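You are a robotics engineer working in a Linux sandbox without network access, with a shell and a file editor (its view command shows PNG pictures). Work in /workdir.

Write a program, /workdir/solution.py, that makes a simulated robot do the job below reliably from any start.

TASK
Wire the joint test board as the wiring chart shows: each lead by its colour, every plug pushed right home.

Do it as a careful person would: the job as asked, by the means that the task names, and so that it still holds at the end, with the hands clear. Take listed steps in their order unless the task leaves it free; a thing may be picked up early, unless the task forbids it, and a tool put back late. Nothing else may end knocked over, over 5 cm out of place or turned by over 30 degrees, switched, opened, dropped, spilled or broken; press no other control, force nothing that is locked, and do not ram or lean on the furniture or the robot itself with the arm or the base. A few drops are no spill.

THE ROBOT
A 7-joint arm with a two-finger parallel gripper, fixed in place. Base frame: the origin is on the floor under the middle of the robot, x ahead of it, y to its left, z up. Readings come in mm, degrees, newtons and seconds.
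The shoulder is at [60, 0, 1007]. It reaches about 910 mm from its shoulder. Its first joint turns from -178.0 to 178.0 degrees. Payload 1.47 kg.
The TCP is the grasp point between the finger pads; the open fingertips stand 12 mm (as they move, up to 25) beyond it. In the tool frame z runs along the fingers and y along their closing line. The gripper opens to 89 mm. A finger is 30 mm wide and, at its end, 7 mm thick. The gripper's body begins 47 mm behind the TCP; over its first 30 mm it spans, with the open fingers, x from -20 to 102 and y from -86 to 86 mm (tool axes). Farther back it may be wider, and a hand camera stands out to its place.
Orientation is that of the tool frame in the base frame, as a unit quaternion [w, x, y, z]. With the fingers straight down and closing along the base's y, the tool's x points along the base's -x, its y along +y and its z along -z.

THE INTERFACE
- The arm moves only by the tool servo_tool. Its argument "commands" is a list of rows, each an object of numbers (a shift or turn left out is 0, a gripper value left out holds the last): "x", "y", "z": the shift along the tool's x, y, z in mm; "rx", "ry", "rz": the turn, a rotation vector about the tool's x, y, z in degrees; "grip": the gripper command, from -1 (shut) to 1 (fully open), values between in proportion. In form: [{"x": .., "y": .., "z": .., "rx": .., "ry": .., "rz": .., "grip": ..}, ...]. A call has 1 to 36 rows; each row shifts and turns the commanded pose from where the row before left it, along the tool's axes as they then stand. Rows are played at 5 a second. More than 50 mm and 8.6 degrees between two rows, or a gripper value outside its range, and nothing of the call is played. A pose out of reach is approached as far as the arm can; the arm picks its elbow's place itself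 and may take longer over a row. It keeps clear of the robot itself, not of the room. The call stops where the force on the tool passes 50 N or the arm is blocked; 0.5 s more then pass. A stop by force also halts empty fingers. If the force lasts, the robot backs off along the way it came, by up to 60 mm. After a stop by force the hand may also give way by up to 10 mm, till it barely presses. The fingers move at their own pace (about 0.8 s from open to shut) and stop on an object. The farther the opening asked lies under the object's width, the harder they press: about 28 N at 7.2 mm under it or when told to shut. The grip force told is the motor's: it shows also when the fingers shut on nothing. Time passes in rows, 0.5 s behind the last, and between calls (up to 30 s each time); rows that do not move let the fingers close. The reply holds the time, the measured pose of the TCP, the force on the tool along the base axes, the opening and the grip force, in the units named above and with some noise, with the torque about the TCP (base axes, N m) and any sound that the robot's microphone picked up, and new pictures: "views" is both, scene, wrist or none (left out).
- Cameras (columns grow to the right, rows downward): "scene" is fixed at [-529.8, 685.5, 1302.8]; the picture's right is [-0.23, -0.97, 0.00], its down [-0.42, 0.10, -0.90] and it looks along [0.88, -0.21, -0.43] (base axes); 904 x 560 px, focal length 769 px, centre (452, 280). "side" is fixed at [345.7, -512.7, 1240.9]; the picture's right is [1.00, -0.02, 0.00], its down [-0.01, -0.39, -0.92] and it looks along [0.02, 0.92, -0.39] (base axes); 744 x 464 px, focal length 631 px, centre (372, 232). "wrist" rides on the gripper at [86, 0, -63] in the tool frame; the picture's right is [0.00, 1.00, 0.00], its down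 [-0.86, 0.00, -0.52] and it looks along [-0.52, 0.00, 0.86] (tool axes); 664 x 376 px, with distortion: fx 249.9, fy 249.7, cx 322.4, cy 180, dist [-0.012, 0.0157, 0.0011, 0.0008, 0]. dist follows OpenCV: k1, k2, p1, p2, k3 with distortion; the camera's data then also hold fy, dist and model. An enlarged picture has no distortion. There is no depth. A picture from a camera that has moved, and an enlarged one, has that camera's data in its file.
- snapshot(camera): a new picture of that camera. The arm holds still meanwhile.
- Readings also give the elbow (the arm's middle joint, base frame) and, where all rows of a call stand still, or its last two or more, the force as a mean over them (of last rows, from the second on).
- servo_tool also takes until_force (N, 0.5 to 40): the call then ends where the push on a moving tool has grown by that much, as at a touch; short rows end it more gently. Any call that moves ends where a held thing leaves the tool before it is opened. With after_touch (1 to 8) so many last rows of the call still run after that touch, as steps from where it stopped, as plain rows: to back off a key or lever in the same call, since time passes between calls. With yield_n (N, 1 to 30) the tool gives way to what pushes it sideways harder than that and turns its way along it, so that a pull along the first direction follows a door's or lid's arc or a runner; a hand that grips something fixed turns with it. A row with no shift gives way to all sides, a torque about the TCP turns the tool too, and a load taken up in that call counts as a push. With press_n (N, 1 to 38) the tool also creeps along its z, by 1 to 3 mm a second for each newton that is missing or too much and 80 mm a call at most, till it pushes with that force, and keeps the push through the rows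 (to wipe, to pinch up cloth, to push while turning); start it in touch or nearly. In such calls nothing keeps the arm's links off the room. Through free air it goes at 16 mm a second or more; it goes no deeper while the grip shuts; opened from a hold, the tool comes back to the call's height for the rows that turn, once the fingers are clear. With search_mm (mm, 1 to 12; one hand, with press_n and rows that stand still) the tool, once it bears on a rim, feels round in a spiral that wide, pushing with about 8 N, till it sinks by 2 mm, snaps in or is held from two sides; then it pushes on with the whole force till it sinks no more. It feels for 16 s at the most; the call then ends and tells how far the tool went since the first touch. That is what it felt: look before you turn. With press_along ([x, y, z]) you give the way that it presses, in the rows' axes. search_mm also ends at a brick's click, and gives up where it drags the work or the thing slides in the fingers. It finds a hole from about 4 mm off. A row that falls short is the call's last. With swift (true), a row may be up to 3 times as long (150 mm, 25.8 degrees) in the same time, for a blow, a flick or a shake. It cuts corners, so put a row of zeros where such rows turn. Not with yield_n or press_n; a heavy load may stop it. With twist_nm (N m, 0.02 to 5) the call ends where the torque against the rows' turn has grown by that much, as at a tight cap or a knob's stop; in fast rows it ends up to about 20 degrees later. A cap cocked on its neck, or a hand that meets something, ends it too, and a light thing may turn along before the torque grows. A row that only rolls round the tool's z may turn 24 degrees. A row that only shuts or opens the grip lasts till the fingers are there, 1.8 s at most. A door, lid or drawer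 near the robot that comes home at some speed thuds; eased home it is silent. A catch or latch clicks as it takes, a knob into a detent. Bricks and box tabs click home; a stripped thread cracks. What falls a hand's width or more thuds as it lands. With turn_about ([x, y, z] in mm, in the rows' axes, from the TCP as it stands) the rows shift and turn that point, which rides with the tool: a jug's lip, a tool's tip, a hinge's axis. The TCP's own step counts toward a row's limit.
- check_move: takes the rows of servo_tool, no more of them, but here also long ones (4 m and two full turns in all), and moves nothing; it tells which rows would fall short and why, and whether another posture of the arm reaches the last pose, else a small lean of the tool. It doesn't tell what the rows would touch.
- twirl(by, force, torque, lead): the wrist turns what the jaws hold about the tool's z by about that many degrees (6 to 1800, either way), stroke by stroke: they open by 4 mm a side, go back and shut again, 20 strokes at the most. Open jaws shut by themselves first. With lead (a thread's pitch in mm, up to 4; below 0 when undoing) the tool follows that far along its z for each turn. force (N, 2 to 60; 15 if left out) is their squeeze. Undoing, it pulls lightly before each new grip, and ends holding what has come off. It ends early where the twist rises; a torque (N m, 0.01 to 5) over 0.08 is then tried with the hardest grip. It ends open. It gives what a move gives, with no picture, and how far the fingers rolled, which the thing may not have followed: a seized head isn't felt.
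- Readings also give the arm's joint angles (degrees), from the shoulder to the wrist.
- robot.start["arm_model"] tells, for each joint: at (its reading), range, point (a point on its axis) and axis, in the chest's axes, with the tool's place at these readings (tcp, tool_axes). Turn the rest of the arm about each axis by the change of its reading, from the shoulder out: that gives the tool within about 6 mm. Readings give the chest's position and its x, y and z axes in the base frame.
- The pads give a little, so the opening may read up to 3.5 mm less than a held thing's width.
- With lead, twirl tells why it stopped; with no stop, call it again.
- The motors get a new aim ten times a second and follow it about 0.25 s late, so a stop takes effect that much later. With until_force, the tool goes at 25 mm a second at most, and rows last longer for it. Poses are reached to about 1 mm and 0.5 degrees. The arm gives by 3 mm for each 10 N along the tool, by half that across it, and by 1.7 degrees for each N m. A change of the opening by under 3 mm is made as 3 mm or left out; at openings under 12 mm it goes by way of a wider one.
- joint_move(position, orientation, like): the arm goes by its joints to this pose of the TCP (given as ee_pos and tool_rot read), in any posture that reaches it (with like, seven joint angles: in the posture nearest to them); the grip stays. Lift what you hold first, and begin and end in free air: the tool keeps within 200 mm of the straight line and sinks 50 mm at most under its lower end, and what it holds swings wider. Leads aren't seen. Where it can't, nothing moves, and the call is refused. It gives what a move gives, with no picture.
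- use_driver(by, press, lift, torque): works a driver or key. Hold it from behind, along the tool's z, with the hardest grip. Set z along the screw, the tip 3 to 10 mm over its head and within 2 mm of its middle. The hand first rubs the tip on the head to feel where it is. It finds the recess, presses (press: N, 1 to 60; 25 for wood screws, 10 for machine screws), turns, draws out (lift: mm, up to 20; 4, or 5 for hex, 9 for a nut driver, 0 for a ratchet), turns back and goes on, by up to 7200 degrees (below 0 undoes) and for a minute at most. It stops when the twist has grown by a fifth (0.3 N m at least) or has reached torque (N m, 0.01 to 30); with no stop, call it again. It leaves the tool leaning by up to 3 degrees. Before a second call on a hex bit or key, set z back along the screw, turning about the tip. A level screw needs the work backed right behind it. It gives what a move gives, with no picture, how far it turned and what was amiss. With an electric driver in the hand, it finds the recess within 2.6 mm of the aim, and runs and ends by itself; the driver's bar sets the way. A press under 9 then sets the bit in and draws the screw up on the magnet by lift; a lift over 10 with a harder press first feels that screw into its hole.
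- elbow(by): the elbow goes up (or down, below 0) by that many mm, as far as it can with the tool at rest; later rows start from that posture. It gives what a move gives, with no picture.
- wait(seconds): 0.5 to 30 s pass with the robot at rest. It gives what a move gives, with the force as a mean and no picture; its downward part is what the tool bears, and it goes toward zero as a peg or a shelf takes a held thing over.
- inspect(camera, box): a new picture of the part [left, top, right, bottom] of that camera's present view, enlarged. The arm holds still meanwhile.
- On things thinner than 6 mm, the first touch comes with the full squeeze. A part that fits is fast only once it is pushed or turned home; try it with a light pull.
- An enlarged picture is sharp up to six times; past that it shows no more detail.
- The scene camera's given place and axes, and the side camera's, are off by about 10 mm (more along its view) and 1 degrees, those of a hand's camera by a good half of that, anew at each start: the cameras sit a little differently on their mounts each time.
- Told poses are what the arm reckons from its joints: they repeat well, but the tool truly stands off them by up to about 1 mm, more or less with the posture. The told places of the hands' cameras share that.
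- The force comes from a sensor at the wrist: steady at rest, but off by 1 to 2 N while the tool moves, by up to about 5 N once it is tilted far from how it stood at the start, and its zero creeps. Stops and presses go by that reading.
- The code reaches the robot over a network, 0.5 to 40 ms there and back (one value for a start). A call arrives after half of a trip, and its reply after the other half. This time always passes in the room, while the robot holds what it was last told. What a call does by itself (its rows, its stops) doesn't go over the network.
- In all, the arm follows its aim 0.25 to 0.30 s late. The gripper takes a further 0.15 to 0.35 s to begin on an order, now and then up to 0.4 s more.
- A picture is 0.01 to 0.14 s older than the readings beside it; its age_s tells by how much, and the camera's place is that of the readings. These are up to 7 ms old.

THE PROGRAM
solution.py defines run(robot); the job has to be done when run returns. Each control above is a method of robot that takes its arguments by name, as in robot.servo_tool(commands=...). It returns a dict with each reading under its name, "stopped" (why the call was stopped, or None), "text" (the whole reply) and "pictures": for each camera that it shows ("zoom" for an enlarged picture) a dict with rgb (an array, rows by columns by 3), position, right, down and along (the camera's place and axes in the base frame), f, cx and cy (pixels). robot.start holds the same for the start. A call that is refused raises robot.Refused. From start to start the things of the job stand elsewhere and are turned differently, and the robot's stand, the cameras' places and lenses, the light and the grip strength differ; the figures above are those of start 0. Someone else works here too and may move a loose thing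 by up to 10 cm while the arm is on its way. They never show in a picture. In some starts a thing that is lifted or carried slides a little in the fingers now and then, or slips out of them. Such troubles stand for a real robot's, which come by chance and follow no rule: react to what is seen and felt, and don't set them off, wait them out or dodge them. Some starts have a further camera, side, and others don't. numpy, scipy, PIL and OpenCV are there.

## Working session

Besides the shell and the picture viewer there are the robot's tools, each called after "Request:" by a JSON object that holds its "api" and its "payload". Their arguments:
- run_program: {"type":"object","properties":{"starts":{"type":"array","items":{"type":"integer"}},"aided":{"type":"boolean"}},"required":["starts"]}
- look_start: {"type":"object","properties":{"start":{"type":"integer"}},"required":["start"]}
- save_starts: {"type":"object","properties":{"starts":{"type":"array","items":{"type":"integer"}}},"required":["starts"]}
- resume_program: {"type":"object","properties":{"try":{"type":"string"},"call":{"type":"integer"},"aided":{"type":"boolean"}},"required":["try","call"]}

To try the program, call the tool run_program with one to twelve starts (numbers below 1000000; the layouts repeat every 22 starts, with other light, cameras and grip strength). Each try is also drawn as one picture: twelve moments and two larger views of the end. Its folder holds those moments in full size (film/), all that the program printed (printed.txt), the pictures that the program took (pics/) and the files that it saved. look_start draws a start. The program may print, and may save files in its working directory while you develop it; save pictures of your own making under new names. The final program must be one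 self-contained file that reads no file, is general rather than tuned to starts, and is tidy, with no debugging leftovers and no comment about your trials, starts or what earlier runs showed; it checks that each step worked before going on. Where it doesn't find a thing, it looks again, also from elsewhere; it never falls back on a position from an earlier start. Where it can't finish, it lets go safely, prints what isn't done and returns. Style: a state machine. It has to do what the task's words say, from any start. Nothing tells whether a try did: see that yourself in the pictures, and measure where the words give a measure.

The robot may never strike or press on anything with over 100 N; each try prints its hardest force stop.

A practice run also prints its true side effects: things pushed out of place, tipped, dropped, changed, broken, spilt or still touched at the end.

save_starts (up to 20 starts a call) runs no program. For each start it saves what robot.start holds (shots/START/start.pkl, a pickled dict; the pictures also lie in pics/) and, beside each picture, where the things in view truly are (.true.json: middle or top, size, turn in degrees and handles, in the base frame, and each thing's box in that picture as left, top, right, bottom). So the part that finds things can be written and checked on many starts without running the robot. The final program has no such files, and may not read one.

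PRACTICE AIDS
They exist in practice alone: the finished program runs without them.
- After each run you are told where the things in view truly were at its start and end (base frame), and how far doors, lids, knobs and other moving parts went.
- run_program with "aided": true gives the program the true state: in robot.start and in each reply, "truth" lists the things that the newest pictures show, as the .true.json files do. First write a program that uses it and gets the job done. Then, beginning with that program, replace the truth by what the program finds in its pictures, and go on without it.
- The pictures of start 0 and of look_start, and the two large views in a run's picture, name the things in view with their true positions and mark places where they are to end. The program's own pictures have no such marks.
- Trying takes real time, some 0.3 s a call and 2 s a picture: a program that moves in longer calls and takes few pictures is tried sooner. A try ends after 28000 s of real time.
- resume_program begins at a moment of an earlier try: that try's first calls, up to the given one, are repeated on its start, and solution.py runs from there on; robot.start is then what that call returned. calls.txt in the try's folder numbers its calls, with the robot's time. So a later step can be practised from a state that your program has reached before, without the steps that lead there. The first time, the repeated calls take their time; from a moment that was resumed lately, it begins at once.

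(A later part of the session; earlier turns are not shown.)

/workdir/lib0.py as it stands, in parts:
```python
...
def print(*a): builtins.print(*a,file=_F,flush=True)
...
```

View /workdir/tmp/m1.png

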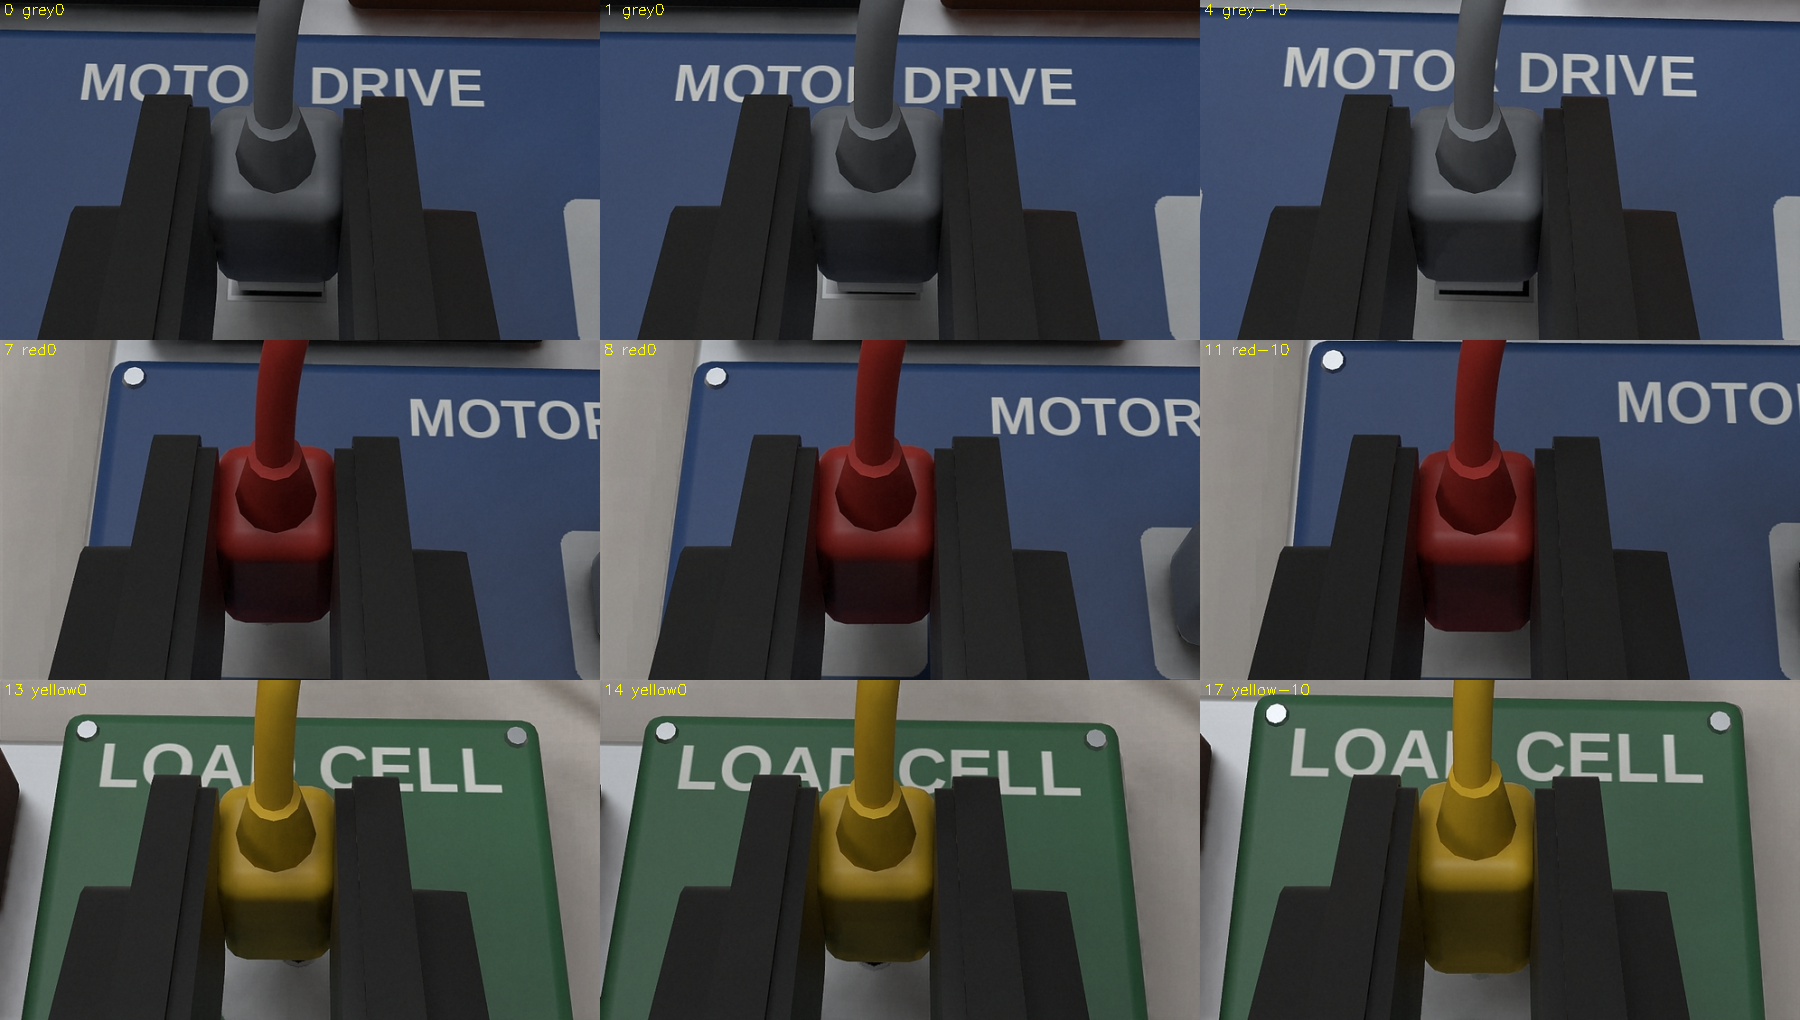

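```bash
cd /workdir; ls; cat lib0.py; cat mk.sh; ls runs tmp
```

```text
e1.py
e2.py
e3.py
e4.py
e5.py
e6.py
e7.py
lib0.py
mk.sh
pics
runs
shots
solution.py
start0
tmp
import builtins
_F=open('dbg.txt','a')
def print(*a): builtins.print(*a,file=_F,flush=True)
import numpy as np, cv2, pickle, json, math
from scipy.spatial.transform import Rotation as Rot
def q2R(q): return Rot.from_quat([q[1],q[2],q[3],q[0]]).as_matrix()
def R2q(R):
    x,y,z,w=Rot.from_matrix(R).as_quat(); return [float(w),float(x),float(y),float(z)]
def unit(v): v=np.asarray(v,float); return v/np.linalg.norm(v)
def rotv(axis,deg): return Rot.from_rotvec(unit(axis)*np.radians(deg)).as_matrix()
UP=np.array([0,0,1.])
def hdir(deg): return np.array([math.cos(math.radians(deg)),math.sin(math.radians(deg)),0])
def tool_R(xaz,tilt=0):
    """tool x toward azimuth xaz, fingers down, then the fingers swung toward +x side by tilt"""
    x=hdir(xaz); z=-UP; y=np.cross(z,x)
    R=np.stack([x,y,z],1)
    return R@rotv([0,1,0],tilt)
def rows_to(p0,R0,p1,R1,step=40,astep=8,grip=None):
    rv=Rot.from_matrix(R0.T@R1).as_rotvec()
    n=max(1,int(math.ceil(max(np.linalg.norm(p1-p0)/step,np.degrees(np.linalg.norm(rv))/astep))))
    rows=[];R=R0
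    for k in range(n):
        d=R.T@(p1-p0)/n; r=np.degrees(rv)/n
        row=dict(x=d[0],y=d[1],z=d[2],rx=r[0],ry=r[1],rz=r[2])
        row={k:float(v) for k,v in row.items()}
        if grip is not None: row['grip']=grip
        rows.append(row); R=R@Rot.from_rotvec(rv/n).as_matrix()
    return rows
class Arm:
    def __init__(s,robot): s.r=robot; s.last=robot.start
    @property
    def p(s): return np.array(s.last['ee_pos'],float)
    @property
    def R(s): return q2R(s.last['tool_rot'])
    def go(s,p,R=None,step=40,astep=8,grip=None,**kw):
        if R is None: R=s.R
        rows=rows_to(s.p,s.R,np.array(p,float),R,step,astep,grip)
        for i in range(0,len(rows),36):
            s.last=s.r.servo_tool(commands=rows[i:i+36],**kw)
            if s.last['stopped']: break
        print('go',np.round(p,1),'->',s.last['ee_pos'],'angerr %.2f'%np.degrees(Rot.from_matrix(s.R.T@R).magnitude()),s.last['stopped'],s.last['joint angles'],s.last['wrist_force'])
        return s.last
    def grip(s,w):
        s.last=s.r.servo_tool(commands=[{'grip':float(np.clip(w/44.5-1,-1,1))}]); return s.last
def proj(c,P):
    d=np.asarray(P,float)-c['position']; z=d@c['along']
    return np.stack([c['cx']+c['f']*(d@c['right'])/z,c['cy']+c.get('fy',c['f'])*(d@c['down'])/z],-1)
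def zoom_at(robot,cam,c,P,half):
    u,v=proj(c,P); H,W=c['rgb'].shape[:2]; hw=half; hh=half*H/W
    u=np.clip(u,hw,W-hw); v=np.clip(v,hh,H-hh)
    return robot.inspect(camera=cam,box=[int(u-hw),int(v-hh),int(u+hw),int(v+hh)])
LOG=[]
def keep(tag,r):
    LOG.append((tag,{k:v for k,v in r.items()}))
    pickle.dump(LOG,open('log.pkl','wb'))
def rodr(k,a):
    K=np.array([[0,-k[2],k[1]],[k[2],0,-k[0]],[-k[1],k[0],0]]); return np.eye(3)+math.sin(a)*K+(1-math.cos(a))*K@K
class Kin:
    def __init__(s,start):
        m=start['arm_model']; C=np.array(start['chest axes']).T; o=np.array(start['chest position'])
        s.at=np.array(m['at']); s.lo,s.hi=np.array(m['range']).T
        s.pt=np.array(m['point'])@C.T+o; s.ax=np.array([unit(C@a) for a in m['axis']])
        s.tcp=C@np.array(m['tcp'])+o; s.R0=C@np.array(m['tool_axes']).T
    def fk(s,q):
        R=np.eye(3); t=np.zeros(3); pts=[];axs=[]
        for i in range(7):
            pts.append(R@s.pt[i]+t); axs.append(R@s.ax[i])
            Ri=rodr(s.ax[i],math.radians(q[i]-s.at[i])); t=t+R@(s.pt[i]-Ri@s.pt[i]); R=R@Ri
        return R@s.tcp+t,R@s.R0,np.array(pts),np.array(axs)
    def ik(s,p,R,q0,it=60,rest=None):
        q=np.array(q0,float)
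        for _ in range(it):
            pp,RR,pts,axs=s.fk(q)
            e=np.r_[(p-pp)/300,Rot.from_matrix(R@RR.T).as_rotvec()]
            J=np.r_[np.cross(axs,pp-pts).T/300,axs.T]
            Ji=J.T@np.linalg.inv(J@J.T+1e-3*np.eye(6))
            dq=np.degrees(Ji@e)
            if rest is not None and _<it-10: dq+=(np.eye(7)-Ji@J)@(rest-q)*0.2
            dq*=min(1,15/max(1e-9,np.abs(dq).max()))
            q=np.clip(q+dq,s.lo+3,s.hi-3)
            if np.abs(dq).max()<0.01: break
        pp,RR,_,_=s.fk(q)
        return q,np.linalg.norm(p-pp),np.degrees(Rot.from_matrix(R@RR.T).magnitude())
    def seed(s,p,R):
        az=math.degrees(math.atan2(p[1],p[0]-60))
        best=None
        for j7 in (-120,0,120):
          for j5 in (-60,0,60):
            rest=np.array([az,10,0,90,0,60,0.])
            q,ep,ea=s.ik(p,R,[az,10,0,90,j5,60,j7],rest=rest)
            c=ep+ea*5+np.abs((q-rest)*[1,.3,1,.1,.5,.1,.3]).sum()*0.01
            if best is None or c<best[0]: best=(c,q,ep,ea)
        return best[1:]
def jm(a,robot,kin,p,R):
    q,ep,ea=kin.seed(np.array(p,float),R)
    a.last=robot.joint_move(position=[float(v) for v in p],orientation=R2q(R),like=[float(v) for v in q])
    print('jm',np.round(p,1),q.round(),round(ep,1),round(ea,1),'->',a.last['ee_pos'],a.last['joint angles'],a.last['stopped'],a.last['time_s'])
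SOCK=dict(sup=(-91,49,805),joint=(0,49,805),force=(91,49,793),pow=(-105,-50,794),enc=(-52,-50,794),cur=(1,-50,794),cha=(63,-50,794),chb=(108,-50,794))
def sock0(n): return rotv(UP,-19)@np.array(SOCK[n],float)+[232,514,0]
def azof(v): return math.degrees(math.atan2(v[1],v[0]))
def shot(robot,tag,P,half=150,cams=('side','scene')):
    for c in cams: keep(tag+c,zoom_at(robot,c,robot.start['pictures'][c],P,half))
def truth(a,name): return [t for t in a.last.get('truth',[]) if name in t['name']]
def short(a,name): return [(t['centre'],t.get('yaw'),t.get('tilt')) for t in truth(a,name+' plug')]
def grasp_pose(F,az,th,surf):
    """F front face centre, az: azimuth of the cable end"""
    R=tool_R(az,-th); c,s=math.cos(math.radians(th)),math.sin(math.radians(th))
    p=F+hdir(az)*(3+15*c+25*s); p[2]=surf+0.7+25*c+15*s
    return p,R,R.T@(F-p)
def profile(a,robot,n,dz,fmax=35):
    for i in range(n):
        d=a.R.T@np.array([0,0,-dz])
        a.last=robot.servo_tool(commands=[dict(x=d[0],y=d[1],z=d[2]),{},{}])
        print('  z',a.last['ee_pos'],a.last.get('mean force'),a.last['wrist_torque'],a.last['width'],a.last['stopped'],[l for l in a.last['text'].split('\n') if 'sound' in l or 'click' in l or 'hear' in l])
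        if a.last['wrist_force'][2]>fmax: break
PIN=dict(grey=14,yellow=15,blue=15,red=10)
def extra(r): return [l for l in r['text'].split('\n') if l.split(':')[0] not in ('time_s','ee_pos','tool_rot','wrist_force','wrist_torque','width','grip_force','joint angles','elbow','chest position','chest axes',"joints allow a turn about the tool's z of")]
def insert(a,robot,S,Ri,Ft,col,off=(0,0,0),n=28):
    tgt=S+[0,0,PIN[col]+3]-Ri@Ft+off
    a.go(tgt+[0,0,12],Ri,step=15); a.go(tgt,Ri,step=10)
    d=Ri.T@(-UP)
    a.last=robot.servo_tool(commands=[{}]*4,press_n=n,press_along=[float(v) for v in d],search_mm=4)
    print('press',(a.p+a.R@Ft-S).round(1),a.last['wrist_force'],a.last['time_s'],extra(a.last))
def release(a,robot,Ri):
    f=a.last['wrist_force'][2]
    a.go(a.p+[0,0,0.5],a.R); print(a.last['wrist_force'])
    a.grip(32); 
    a.go(a.p-Ri[:,2]*45+[0,0,10],step=15)
#!/bin/bash
# build solution.py from lib0.py + an experiment file
cat lib0.py $1 > solution.py
runs:
003_start0
004_start0
005_start0
006_start0
007_start0
008_start0
009_start0
010_start1
010_start12
010_start3
010_start4
010_start5
010_start6
010_start7
010_start9
011_start0

tmp:
ba0.py
lay.py
m1.png
m2.png
mont.py
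show.py
```

```bash
cd /workdir; cat e5.py; cat e7.py; cat tmp/ba0.py; cat tmp/show.py; cat tmp/mont.py
```

```text
def run(robot):
    a=Arm(robot); kin=Kin(robot.start)
    Bx,By=hdir(-19),hdir(71); B=np.array([232,514,0.])
    th=24
    for col,C,sn,spot,iaz in [('grey',[343,316,765.],'enc',(90,-150),71),('yellow',[408,248,765.],'cha',(230,-110),50),('blue',[538,113,765.],'force',(270,40),71),('red',[474,182,765.],'pow',(30,-160),71)]:
        print('=====',col)
        ax=-hdir(44); F=np.array(C)+ax*(18-PIN[col]/2)
        p,R,Ft=grasp_pose(F,44,th,758)
        jm(a,robot,kin,p+[0,0,200],R); a.grip(34)
        a.go(p+[0,0,10],R);a.go(p,R); a.grip(0); print('width',a.last['width'])
        Ri=tool_R(iaz,90-th); S=sock0(sn)
        a.go(p+[0,0,330],tool_R(44,0),step=25)
        sp=B+Bx*spot[0]+By*spot[1]; d=unit((S-sp)*[1,1,0]); az=azof(d)
        Rl=tool_R(iaz,10)
        a.go(sp-hdir(iaz)*60+[0,0,1090],Rl,step=25); a.last=robot.wait(seconds=2); print(short(a,col))
        a.go(sp-hdir(iaz)*60+[0,0,1040],Rl,step=15); print(short(a,col))
        a.go(sp+d*90-hdir(iaz)*30+[0,0,940],tool_R(iaz,35),step=15); print(short(a,col))
        shot(robot,'lay',B+[0,0,830],250,['scene'])
        insert(a,robot,S,Ri,Ft,col); print(short(a,col))
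        shot(robot,'in',B+[0,0,830],250,['scene'])
        release(a,robot,Ri)
        a.go(a.p+[0,0,200],tool_R(iaz,35)); a.last=robot.wait(seconds=1);print(short(a,col),[(np.array(t[0])-B)@np.stack([Bx,By,UP],1) for t in short(a,col)])
        shot(robot,'out',B+[0,0,830],250); 
def run(robot):
    a=Arm(robot); kin=Kin(robot.start)
    Bx,By=hdir(-19),hdir(71); B=np.array([232,514,0.])
    th=26
    for col,C,sn,spot,iaz in [('grey',[343,316,765.],'enc',(90,-150),71),('red',[474,182,765.],'pow',(30,-160),71),('yellow',[408,248,765.],'force',(270,40),71)]:
        print('=====',col)
        ax=-hdir(44); F=np.array(C)+ax*(18-PIN[col]/2)
        p,R,Ft=grasp_pose(F,44,th,758)
        jm(a,robot,kin,p+[0,0,200],R); a.grip(34)
        a.go(p+[0,0,10],R);a.go(p,R); a.grip(0)
        S=sock0(sn)
        a.go(p+[0,0,330],tool_R(44,0),step=25)
        sp=B+Bx*spot[0]+By*spot[1]; d=unit((S-sp)*[1,1,0]); az=azof(d)
        Rl=tool_R(iaz,10)
        a.go(sp-hdir(iaz)*60+[0,0,1090],Rl,step=25)
        a.go(sp-hdir(iaz)*60+[0,0,1040],Rl,step=15)
        a.go(sp+d*90-hdir(iaz)*30+[0,0,940],tool_R(iaz,35),step=15)
        for err,off,dy in [(0,(0,0,0),0),(0,Bx*2.5,0),(0,-By*3,0),(-5,(0,0,0),0),(-10,(0,0,0),0),(0,(0,0,0),6),(4,(0,0,0),0)]:
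            if dy and col!='grey': continue
            Ri=tool_R(iaz+dy,90-th+err); tip=Ft+tool_R(iaz,90-th).T@(-UP)*PIN[col]
            tgt=S+[0,0,3]-Ri@tip+off
            a.go(tgt+[0,0,12],Ri,step=15); a.go(tgt,Ri,step=10)
            keep('%s%d'%(col,err),robot.inspect(camera='wrist',box=[252,190,392,270]))
            t0=a.last['time_s']; t1=short(a,col)
            dd=Ri.T@(-UP)
            a.last=robot.servo_tool(commands=[{}]*4,press_n=25,press_along=[float(v) for v in dd],search_mm=4)
            print('TRY',err,np.round(off,1),dy,(a.p+a.R@Ft-S).round(1),round(a.last['time_s']-t0,1),[e[:75] for e in extra(a.last)],[t for t in t1 if t[0][2]>790],[t for t in short(a,col) if t[0][2]>790])
            fm=[]
            for k in range(7):
                dd=a.R.T@UP*4
                a.last=robot.servo_tool(commands=[dict(x=dd[0]/2,y=dd[1]/2,z=dd[2]/2)]*2); fm.append(a.last['wrist_force'][2])
            print('TRY pull',fm)
        Ri=tool_R(iaz,90-th)
        insert(a,robot,S,Ri,Ft,col)
        release(a,robot,Ri)
        a.go(a.p+[0,0,200],tool_R(iaz,35))
import sys; sys.path.insert(0,'/workdir'); sys.path.insert(0,'/workdir/tmp')
from lib0 import *
from mont import mont
from scipy.optimize import least_squares
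from scipy import ndimage as ndi
L=pickle.load(open('/workdir/runs/005_start0/log.pkl','rb'))
S=np.array([[-90,48,805],[0,48,805],[90,48,795],[-105,-48,795],[-52,-48,795],[0,-48,795],[65,-48,795],[112,-48,795]],float)
Rb=rotv(UP,-19); W=(S*[1,1,1])@Rb.T+[232,514,0]
obs=[]
for t,r in L[5:]:
    c=list(r['pictures'].values())[0]; g=c['rgb'].min(2).astype(np.float32)
    Rt=np.stack([c['right'],c['down'],c['along']],1); print(t,list(r.keys()),c['f'],c['cx'],c['cy'])
    if t!='bz': continue
    big=cv2.resize(g,None,fx=3,fy=3,interpolation=cv2.INTER_CUBIC)
    m=ndi.binary_fill_holes(big>120); m=cv2.morphologyEx(m.astype(np.uint8),cv2.MORPH_OPEN,np.ones((25,25),np.uint8))
    n,lab,st,cen=cv2.connectedComponentsWithStats(m)
    uv=proj(c,W)
    for k in range(8):
        d=np.linalg.norm((cen-1)/3-uv[k],axis=1); j=d.argmin()
        cs=max(cv2.findContours((lab==j).astype(np.uint8),0,1)[0],key=len); rr=cv2.minAreaRect(cs)
        if d[j]<30 and st[j,4]/(rr[1][0]*rr[1][1])>0.9 and 0.75<rr[1][0]/rr[1][1]<1.33 and st[j,0]>0 and st[j,1]>0:
            dist=(W[k]-c['position'])@c['along']
            obs.append((k,c,(cen[j]-1)/3,Rt)); print('   ',k,((cen[j]-1)/3).round(1),np.array(rr[1])/3*dist/c['f'])
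def res(x):
    out=[]
    for k,c,uv,Rt in obs:
        Rc=np.stack([c['right'],c['down'],c['along']],1)@Rot.from_rotvec(x[3:6]).as_matrix()
        d=(x[6:].reshape(8,3)[k]-c['position']-Rt@x[:3])@Rc
        out+= [c['cx']+c['f']*d[0]/d[2]-uv[0],c['cy']+c['f']*d[1]/d[2]-uv[1]]
    return np.r_[out,x[:3]/10,x[3:6]/0.02]
r=least_squares(res,np.r_[np.zeros(6),W.ravel()],loss='soft_l1')
print(r.x[:3],np.degrees(r.x[3:6])); print(r.fun.round(1))
print(((r.x[6:].reshape(8,3)-[232,514,0])@Rb).round(1))
import pickle,cv2,sys,glob,numpy as np
sys.path.insert(0,'/workdir/tmp'); from mont import mont
run=sys.argv[1]
run=sorted(glob.glob('/workdir/runs/%s*'%run))[-1] if run!='last' else sorted(glob.glob('/workdir/runs/*'))[-1]
L=pickle.load(open(run+'/log.pkl','rb'))
sel=eval(sys.argv[2]) if len(sys.argv)>2 and sys.argv[2]!='all' else range(len(L))
cols=int(sys.argv[3]) if len(sys.argv)>3 else 3
W=int(sys.argv[4]) if len(sys.argv)>4 else 600
ims=[]
for i in sel:
    t,r=L[i]
    for c,p in r['pictures'].items():
        im=p['rgb'][...,::-1]; im=cv2.resize(im,(W,int(W*im.shape[0]/im.shape[1])),interpolation=cv2.INTER_AREA).copy()
        cv2.putText(im,'%d %s'%(i,t),(3,14),0,0.5,(0,255,255),1); ims.append(im)
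mont(ims,cols,'/workdir/tmp/m1.png'); print(run,len(L))
import sys,cv2,numpy as np
def mont(ims,cols,out):
    h=max(i.shape[0] for i in ims); w=max(i.shape[1] for i in ims)
    rows=(len(ims)+cols-1)//cols
    M=np.zeros((rows*h,cols*w,3),np.uint8)
    for k,i in enumerate(ims):
        M[(k//cols)*h:(k//cols)*h+i.shape[0],(k%cols)*w:(k%cols)*w+i.shape[1]]=i
    cv2.imwrite(out,M)
if __name__=='__main__':
    out=sys.argv[1]; cols=int(sys.argv[2]); sc=float(sys.argv[3])
    ims=[]
    for f in sys.argv[4:]:
        i=cv2.imread(f); i=cv2.resize(i,None,fx=sc,fy=sc,interpolation=cv2.INTER_AREA if sc<1 else cv2.INTER_CUBIC)
        cv2.putText(i,f[-32:],(3,12),0,0.45,(0,255,255),1); ims.append(i)
    mont(ims,cols,out)
```

View /workdir/start0/pics/000_scene.png

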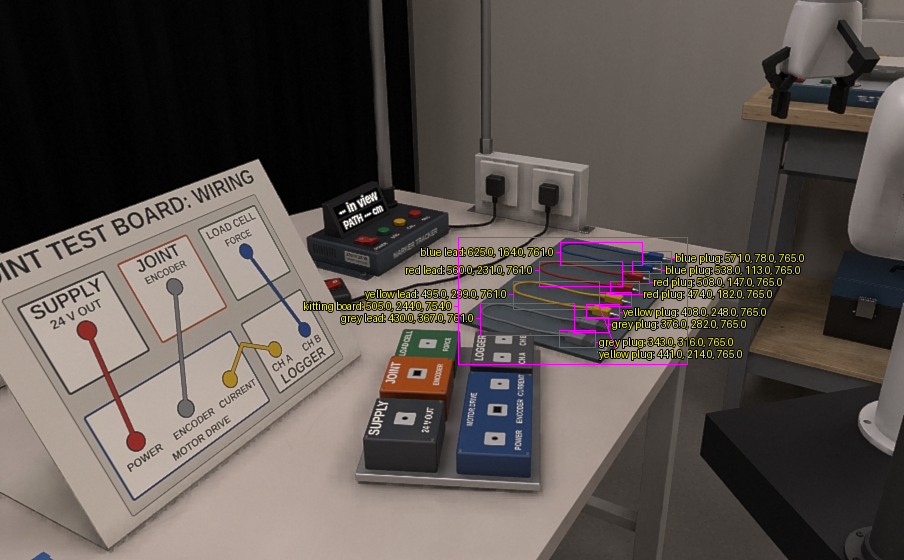

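```bash
cd /workdir; python tmp/show.py 005 all 4 480; cp tmp/m1.png tmp/m2.png; ls runs/003_start0/pics | head -50; python - <<'E'
import pickle
s=pickle.load(open('shots/0/start.pkl','rb'))
print(s.keys())
for k,v in s['pictures'].items(): print(k,{a:(b if a!='rgb' else b.shape) for a,b in v.items()})
print(s['arm_model'])
E
cat shots/0/pics/*scene.true.json | head -c 3000
```

```text
/workdir/runs/005_start0 15
000_scene.json
000_scene.png
000_side.json
000_side.png
000_wrist.json
000_wrist.png
002_wrist.json
002_wrist.png
003_zoom.json
003_zoom.png
005_wrist.json
005_wrist.png
006_zoom.json
006_zoom.png
007_zoom.json
007_zoom.png
008_zoom.json
008_zoom.png
012_wrist.json
012_wrist.png
013_zoom.json
013_zoom.png
014_zoom.json
014_zoom.png
015_zoom.json
015_zoom.png
016_zoom.json
016_zoom.png
dict_keys(['stopped', 'text', 'time_s', 'ee_pos', 'tool_rot', 'wrist_force', 'wrist_torque', 'width', 'grip_force', 'joint angles', 'elbow', 'chest position', 'chest axes', 'pictures', 'arm_model'])
scene {'position': array([-529.8,  685.5, 1302.8]), 'right': array([-0.2284, -0.9736,  0.    ]), 'down': array([-0.421 ,  0.0988, -0.9017]), 'along': array([ 0.8778, -0.206 , -0.4324]), 'f': 769.3, 'cx': 452.0, 'cy': 280.0, 'age_s': 0.049, 'rgb': (560, 904, 3)}
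wrist {'position': array([ 368.4,  -82.1, 1102.6]), 'right': array([-0.0015,  1.    , -0.0017]), 'down': array([0.8557, 0.0021, 0.5175]), 'along': array([ 5.175e-01, -7.000e-04, -8.557e-01]), 'f': 249.9, 'cx': 322.4, 'cy': 180.0, 'fy': 249.7, 'dist': array([-0.012 ,  0.0157,  0.0011,  0.0008,  0.    ]), 'model': 'radial', 'age_s': 0.028, 'rgb': (376, 664, 3)}
side {'position': array([ 345.7, -512.7, 1240.9]), 'right': array([ 0.9998, -0.0191,  0.    ]), 'down': array([-0.0075, -0.392 , -0.9199]), 'along': array([ 0.0175,  0.9198, -0.3921]), 'f': 630.6, 'cx': 372.0, 'cy': 232.0, 'age_s': 0.058, 'rgb': (464, 744, 3)}
{'at': [-40.27, -16.26, 25.03, 120.2, 7.07, 74.69, 161.97], 'range': [[-175.0, 175.0], [-116.0, 118.0], [-175.0, 175.0], [-3.0, 181.0], [-175.0, 175.0], [-95.0, 178.0], [-175.0, 175.0]], 'point': [[60.0, 0.0, 0.0], [60.0, 0.0, 0.0], [-2.6, 53.0, 281.3], [46.6, 40.5, 294.6], [383.1, -58.8, 278.5], [383.1, -58.8, 278.5], [455.4, -82.2, 181.5]], 'axis': [[0.0, 0.0, 1.0], [0.6464, 0.763, 0.0], [-0.2137, 0.181, 0.96], [0.2757, 0.9539, -0.1185], [0.9175, -0.2979, -0.2637], [0.3089, 0.9511, 0.0002], [0.0004, 0.0001, -1.0]], 'slides': [False, False, False, False, False, False, False], 'tcp': [455.4, -82.2, 31.7], 'tool_axes': [[-1.0, -0.0006, -0.0004], [-0.0006, 1.0, 0.0001], [0.0004, 0.0001, -1.0]]}
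{"time_s": 0.0, "things": [{"name": "red lead", "centre": [560.0, 231.0, 761.0], "corners": [[611.0, 254.0, 760.0], [590.0, 283.0, 760.0], [490.0, 197.0, 765.0], [523.0, 162.0, 765.0]], "top_z": 765.0, "box": [539, 261, 622, 286]}, {"name": "red plug", "centre": [474.0, 182.0, 765.0], "size": [14.0, 14.0, 46.0], "yaw": -46.0, "tilt": 90, "foot_top_z": [758.0, 772.0], "box": [610, 281, 639, 294]}, {"name": "red plug", "centre": [508.0, 147.0, 765.0], "size": [14.0, 14.0, 46.0], "yaw": -46.0, "tilt": 90, "foot_top_z": [758.0, 772.0], "box": [622, 271, 649, 283]}, {"name": "grey lead", "centre": [430.0, 367.0, 761.0], "corners": [[484.0, 394.0, 760.0], [459.0, 422.0, 760.0], [359.0, 332.0, 765.0], [393.0, 298.0, 765.0]], "top_z": 765.0, "box": [480, 303, 574, 335]}, {"name": "grey plug", "centre": [343.0, 316.0, 765.0], "size": [16.0, 14.0, 50.0], "yaw": -46.0, "tilt": 90, "foot_top_z": [758.0, 772.0], "box": [559, 330, 595, 347]}, {"name": "grey plug", "centre": [376.0, 282.0, 765.0], "size": [16.0, 14.0, 50.0], "yaw": -46.0, "tilt": 90, "foot_top_z": [758.0, 772.0], "box": [574, 317, 608, 332]}, {"name": "yellow lead", "centre": [495.0, 299.0, 761.0], "corners": [[546.0, 326.0, 760.0], [520.0, 351.0, 760.0], [424.0, 264.0, 765.0], [458.0, 230.0, 765.0]], "top_z": 765.0, "box": [513, 281, 599, 309]}, {"name": "yellow plug", "centre": [408.0, 248.0, 765.0], "size": [14.0, 14.0, 51.0], "yaw": -46.0, "tilt": 90, "foot_top_z": [758.0, 772.0], "box": [586, 304, 619, 318]}, {"name": "yellow plug", "centre": [441.0, 214.0, 765.0], "size": [14.0, 14.0, 51.0], "yaw": -46.0, "tilt": 90, "foot_top_z": [758.0, 772.0], "box": [599, 292, 631, 306]}, {"name": "blue lead", "centre": [625.0, 164.0, 761.0], "corners": [[679.0, 191.0, 760.0], [655.0, 219.0, 760.0], [555.0, 129.0, 765.0], [588.0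, 94.0, 765.0]], "top_z": 765.0, "box": [560, 242, 642, 265]}, {"name": "blue plug", "centre": [538.0, 113.0, 765.0], "size": [14.0, 14.0, 51.0], "yaw": -46.0, "tilt": 90, "foot_top_z": [758.0, 772.0], "box": [632, 261, 661, 273]}, {"name": "blue plug", "centre": [571.0, 78.0, 765.0], "size": [14.0, 14.0, 51.0], "yaw": -46.0, "tilt": 90, "foot_top_z": [758.0, 772.0], "box": [642, 251, 671, 263]}, {"name": "kitting board", "centre": [505.0, 244.0, 754.0], "size": [380.0, 230.0, 8.0], "yaw": -46.0, "tilt": 0, "foot_top_z": [750.0, 758.0], "box": [458, 237, 687, 364]}]}
```

View /workdir/tmp/m2.png

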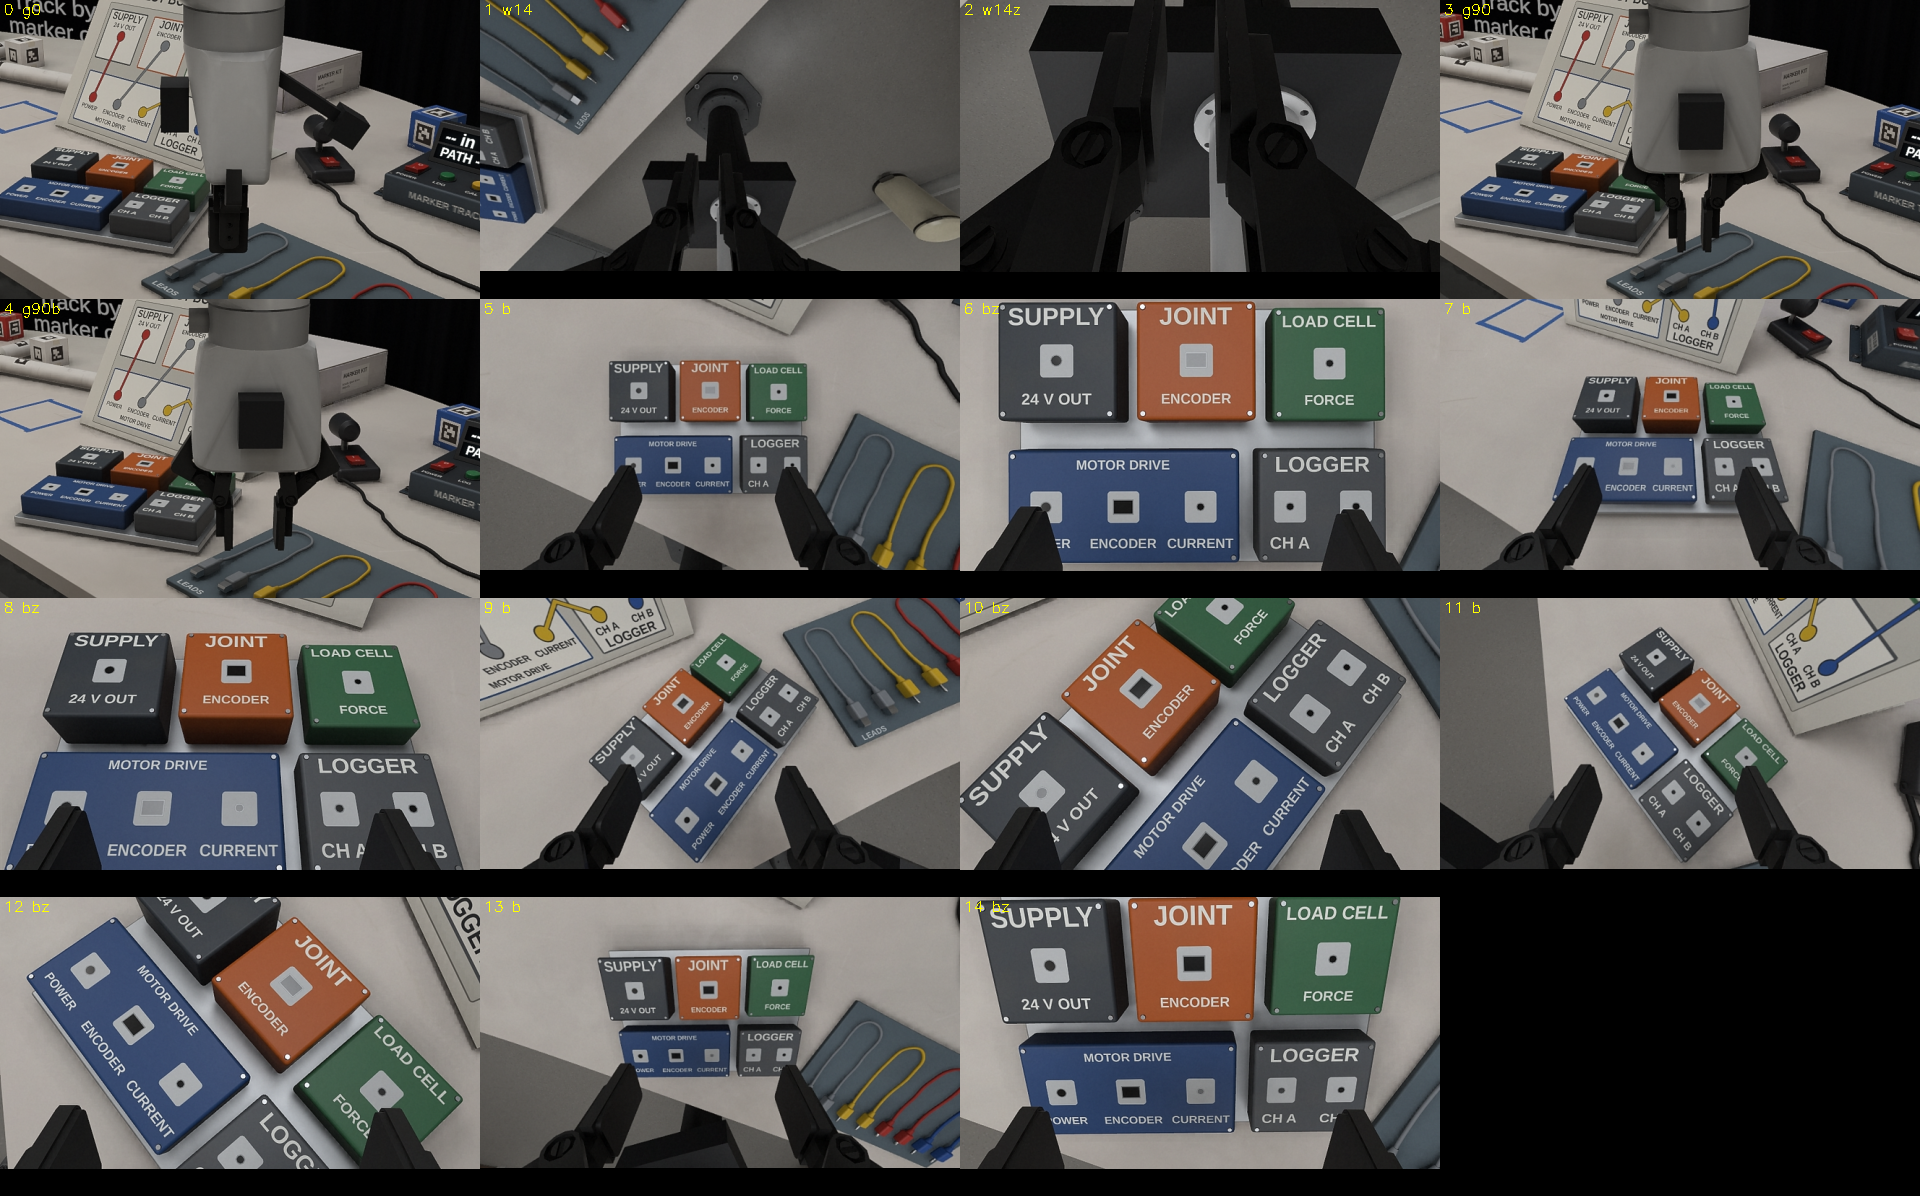

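```bash
cd /workdir; python tmp/mont.py tmp/m2.png 3 0.9 runs/003_start0/pics/005_wrist.png runs/003_start0/pics/006_zoom.png runs/003_start0/pics/007_zoom.png runs/003_start0/pics/012_wrist.png runs/003_start0/pics/013_zoom.png runs/003_start0/pics/014_zoom.png; python tmp/show.py 011 "[0,4,7,11,13,16]" 3 600
```

```text
/workdir/runs/011_start0 19
```

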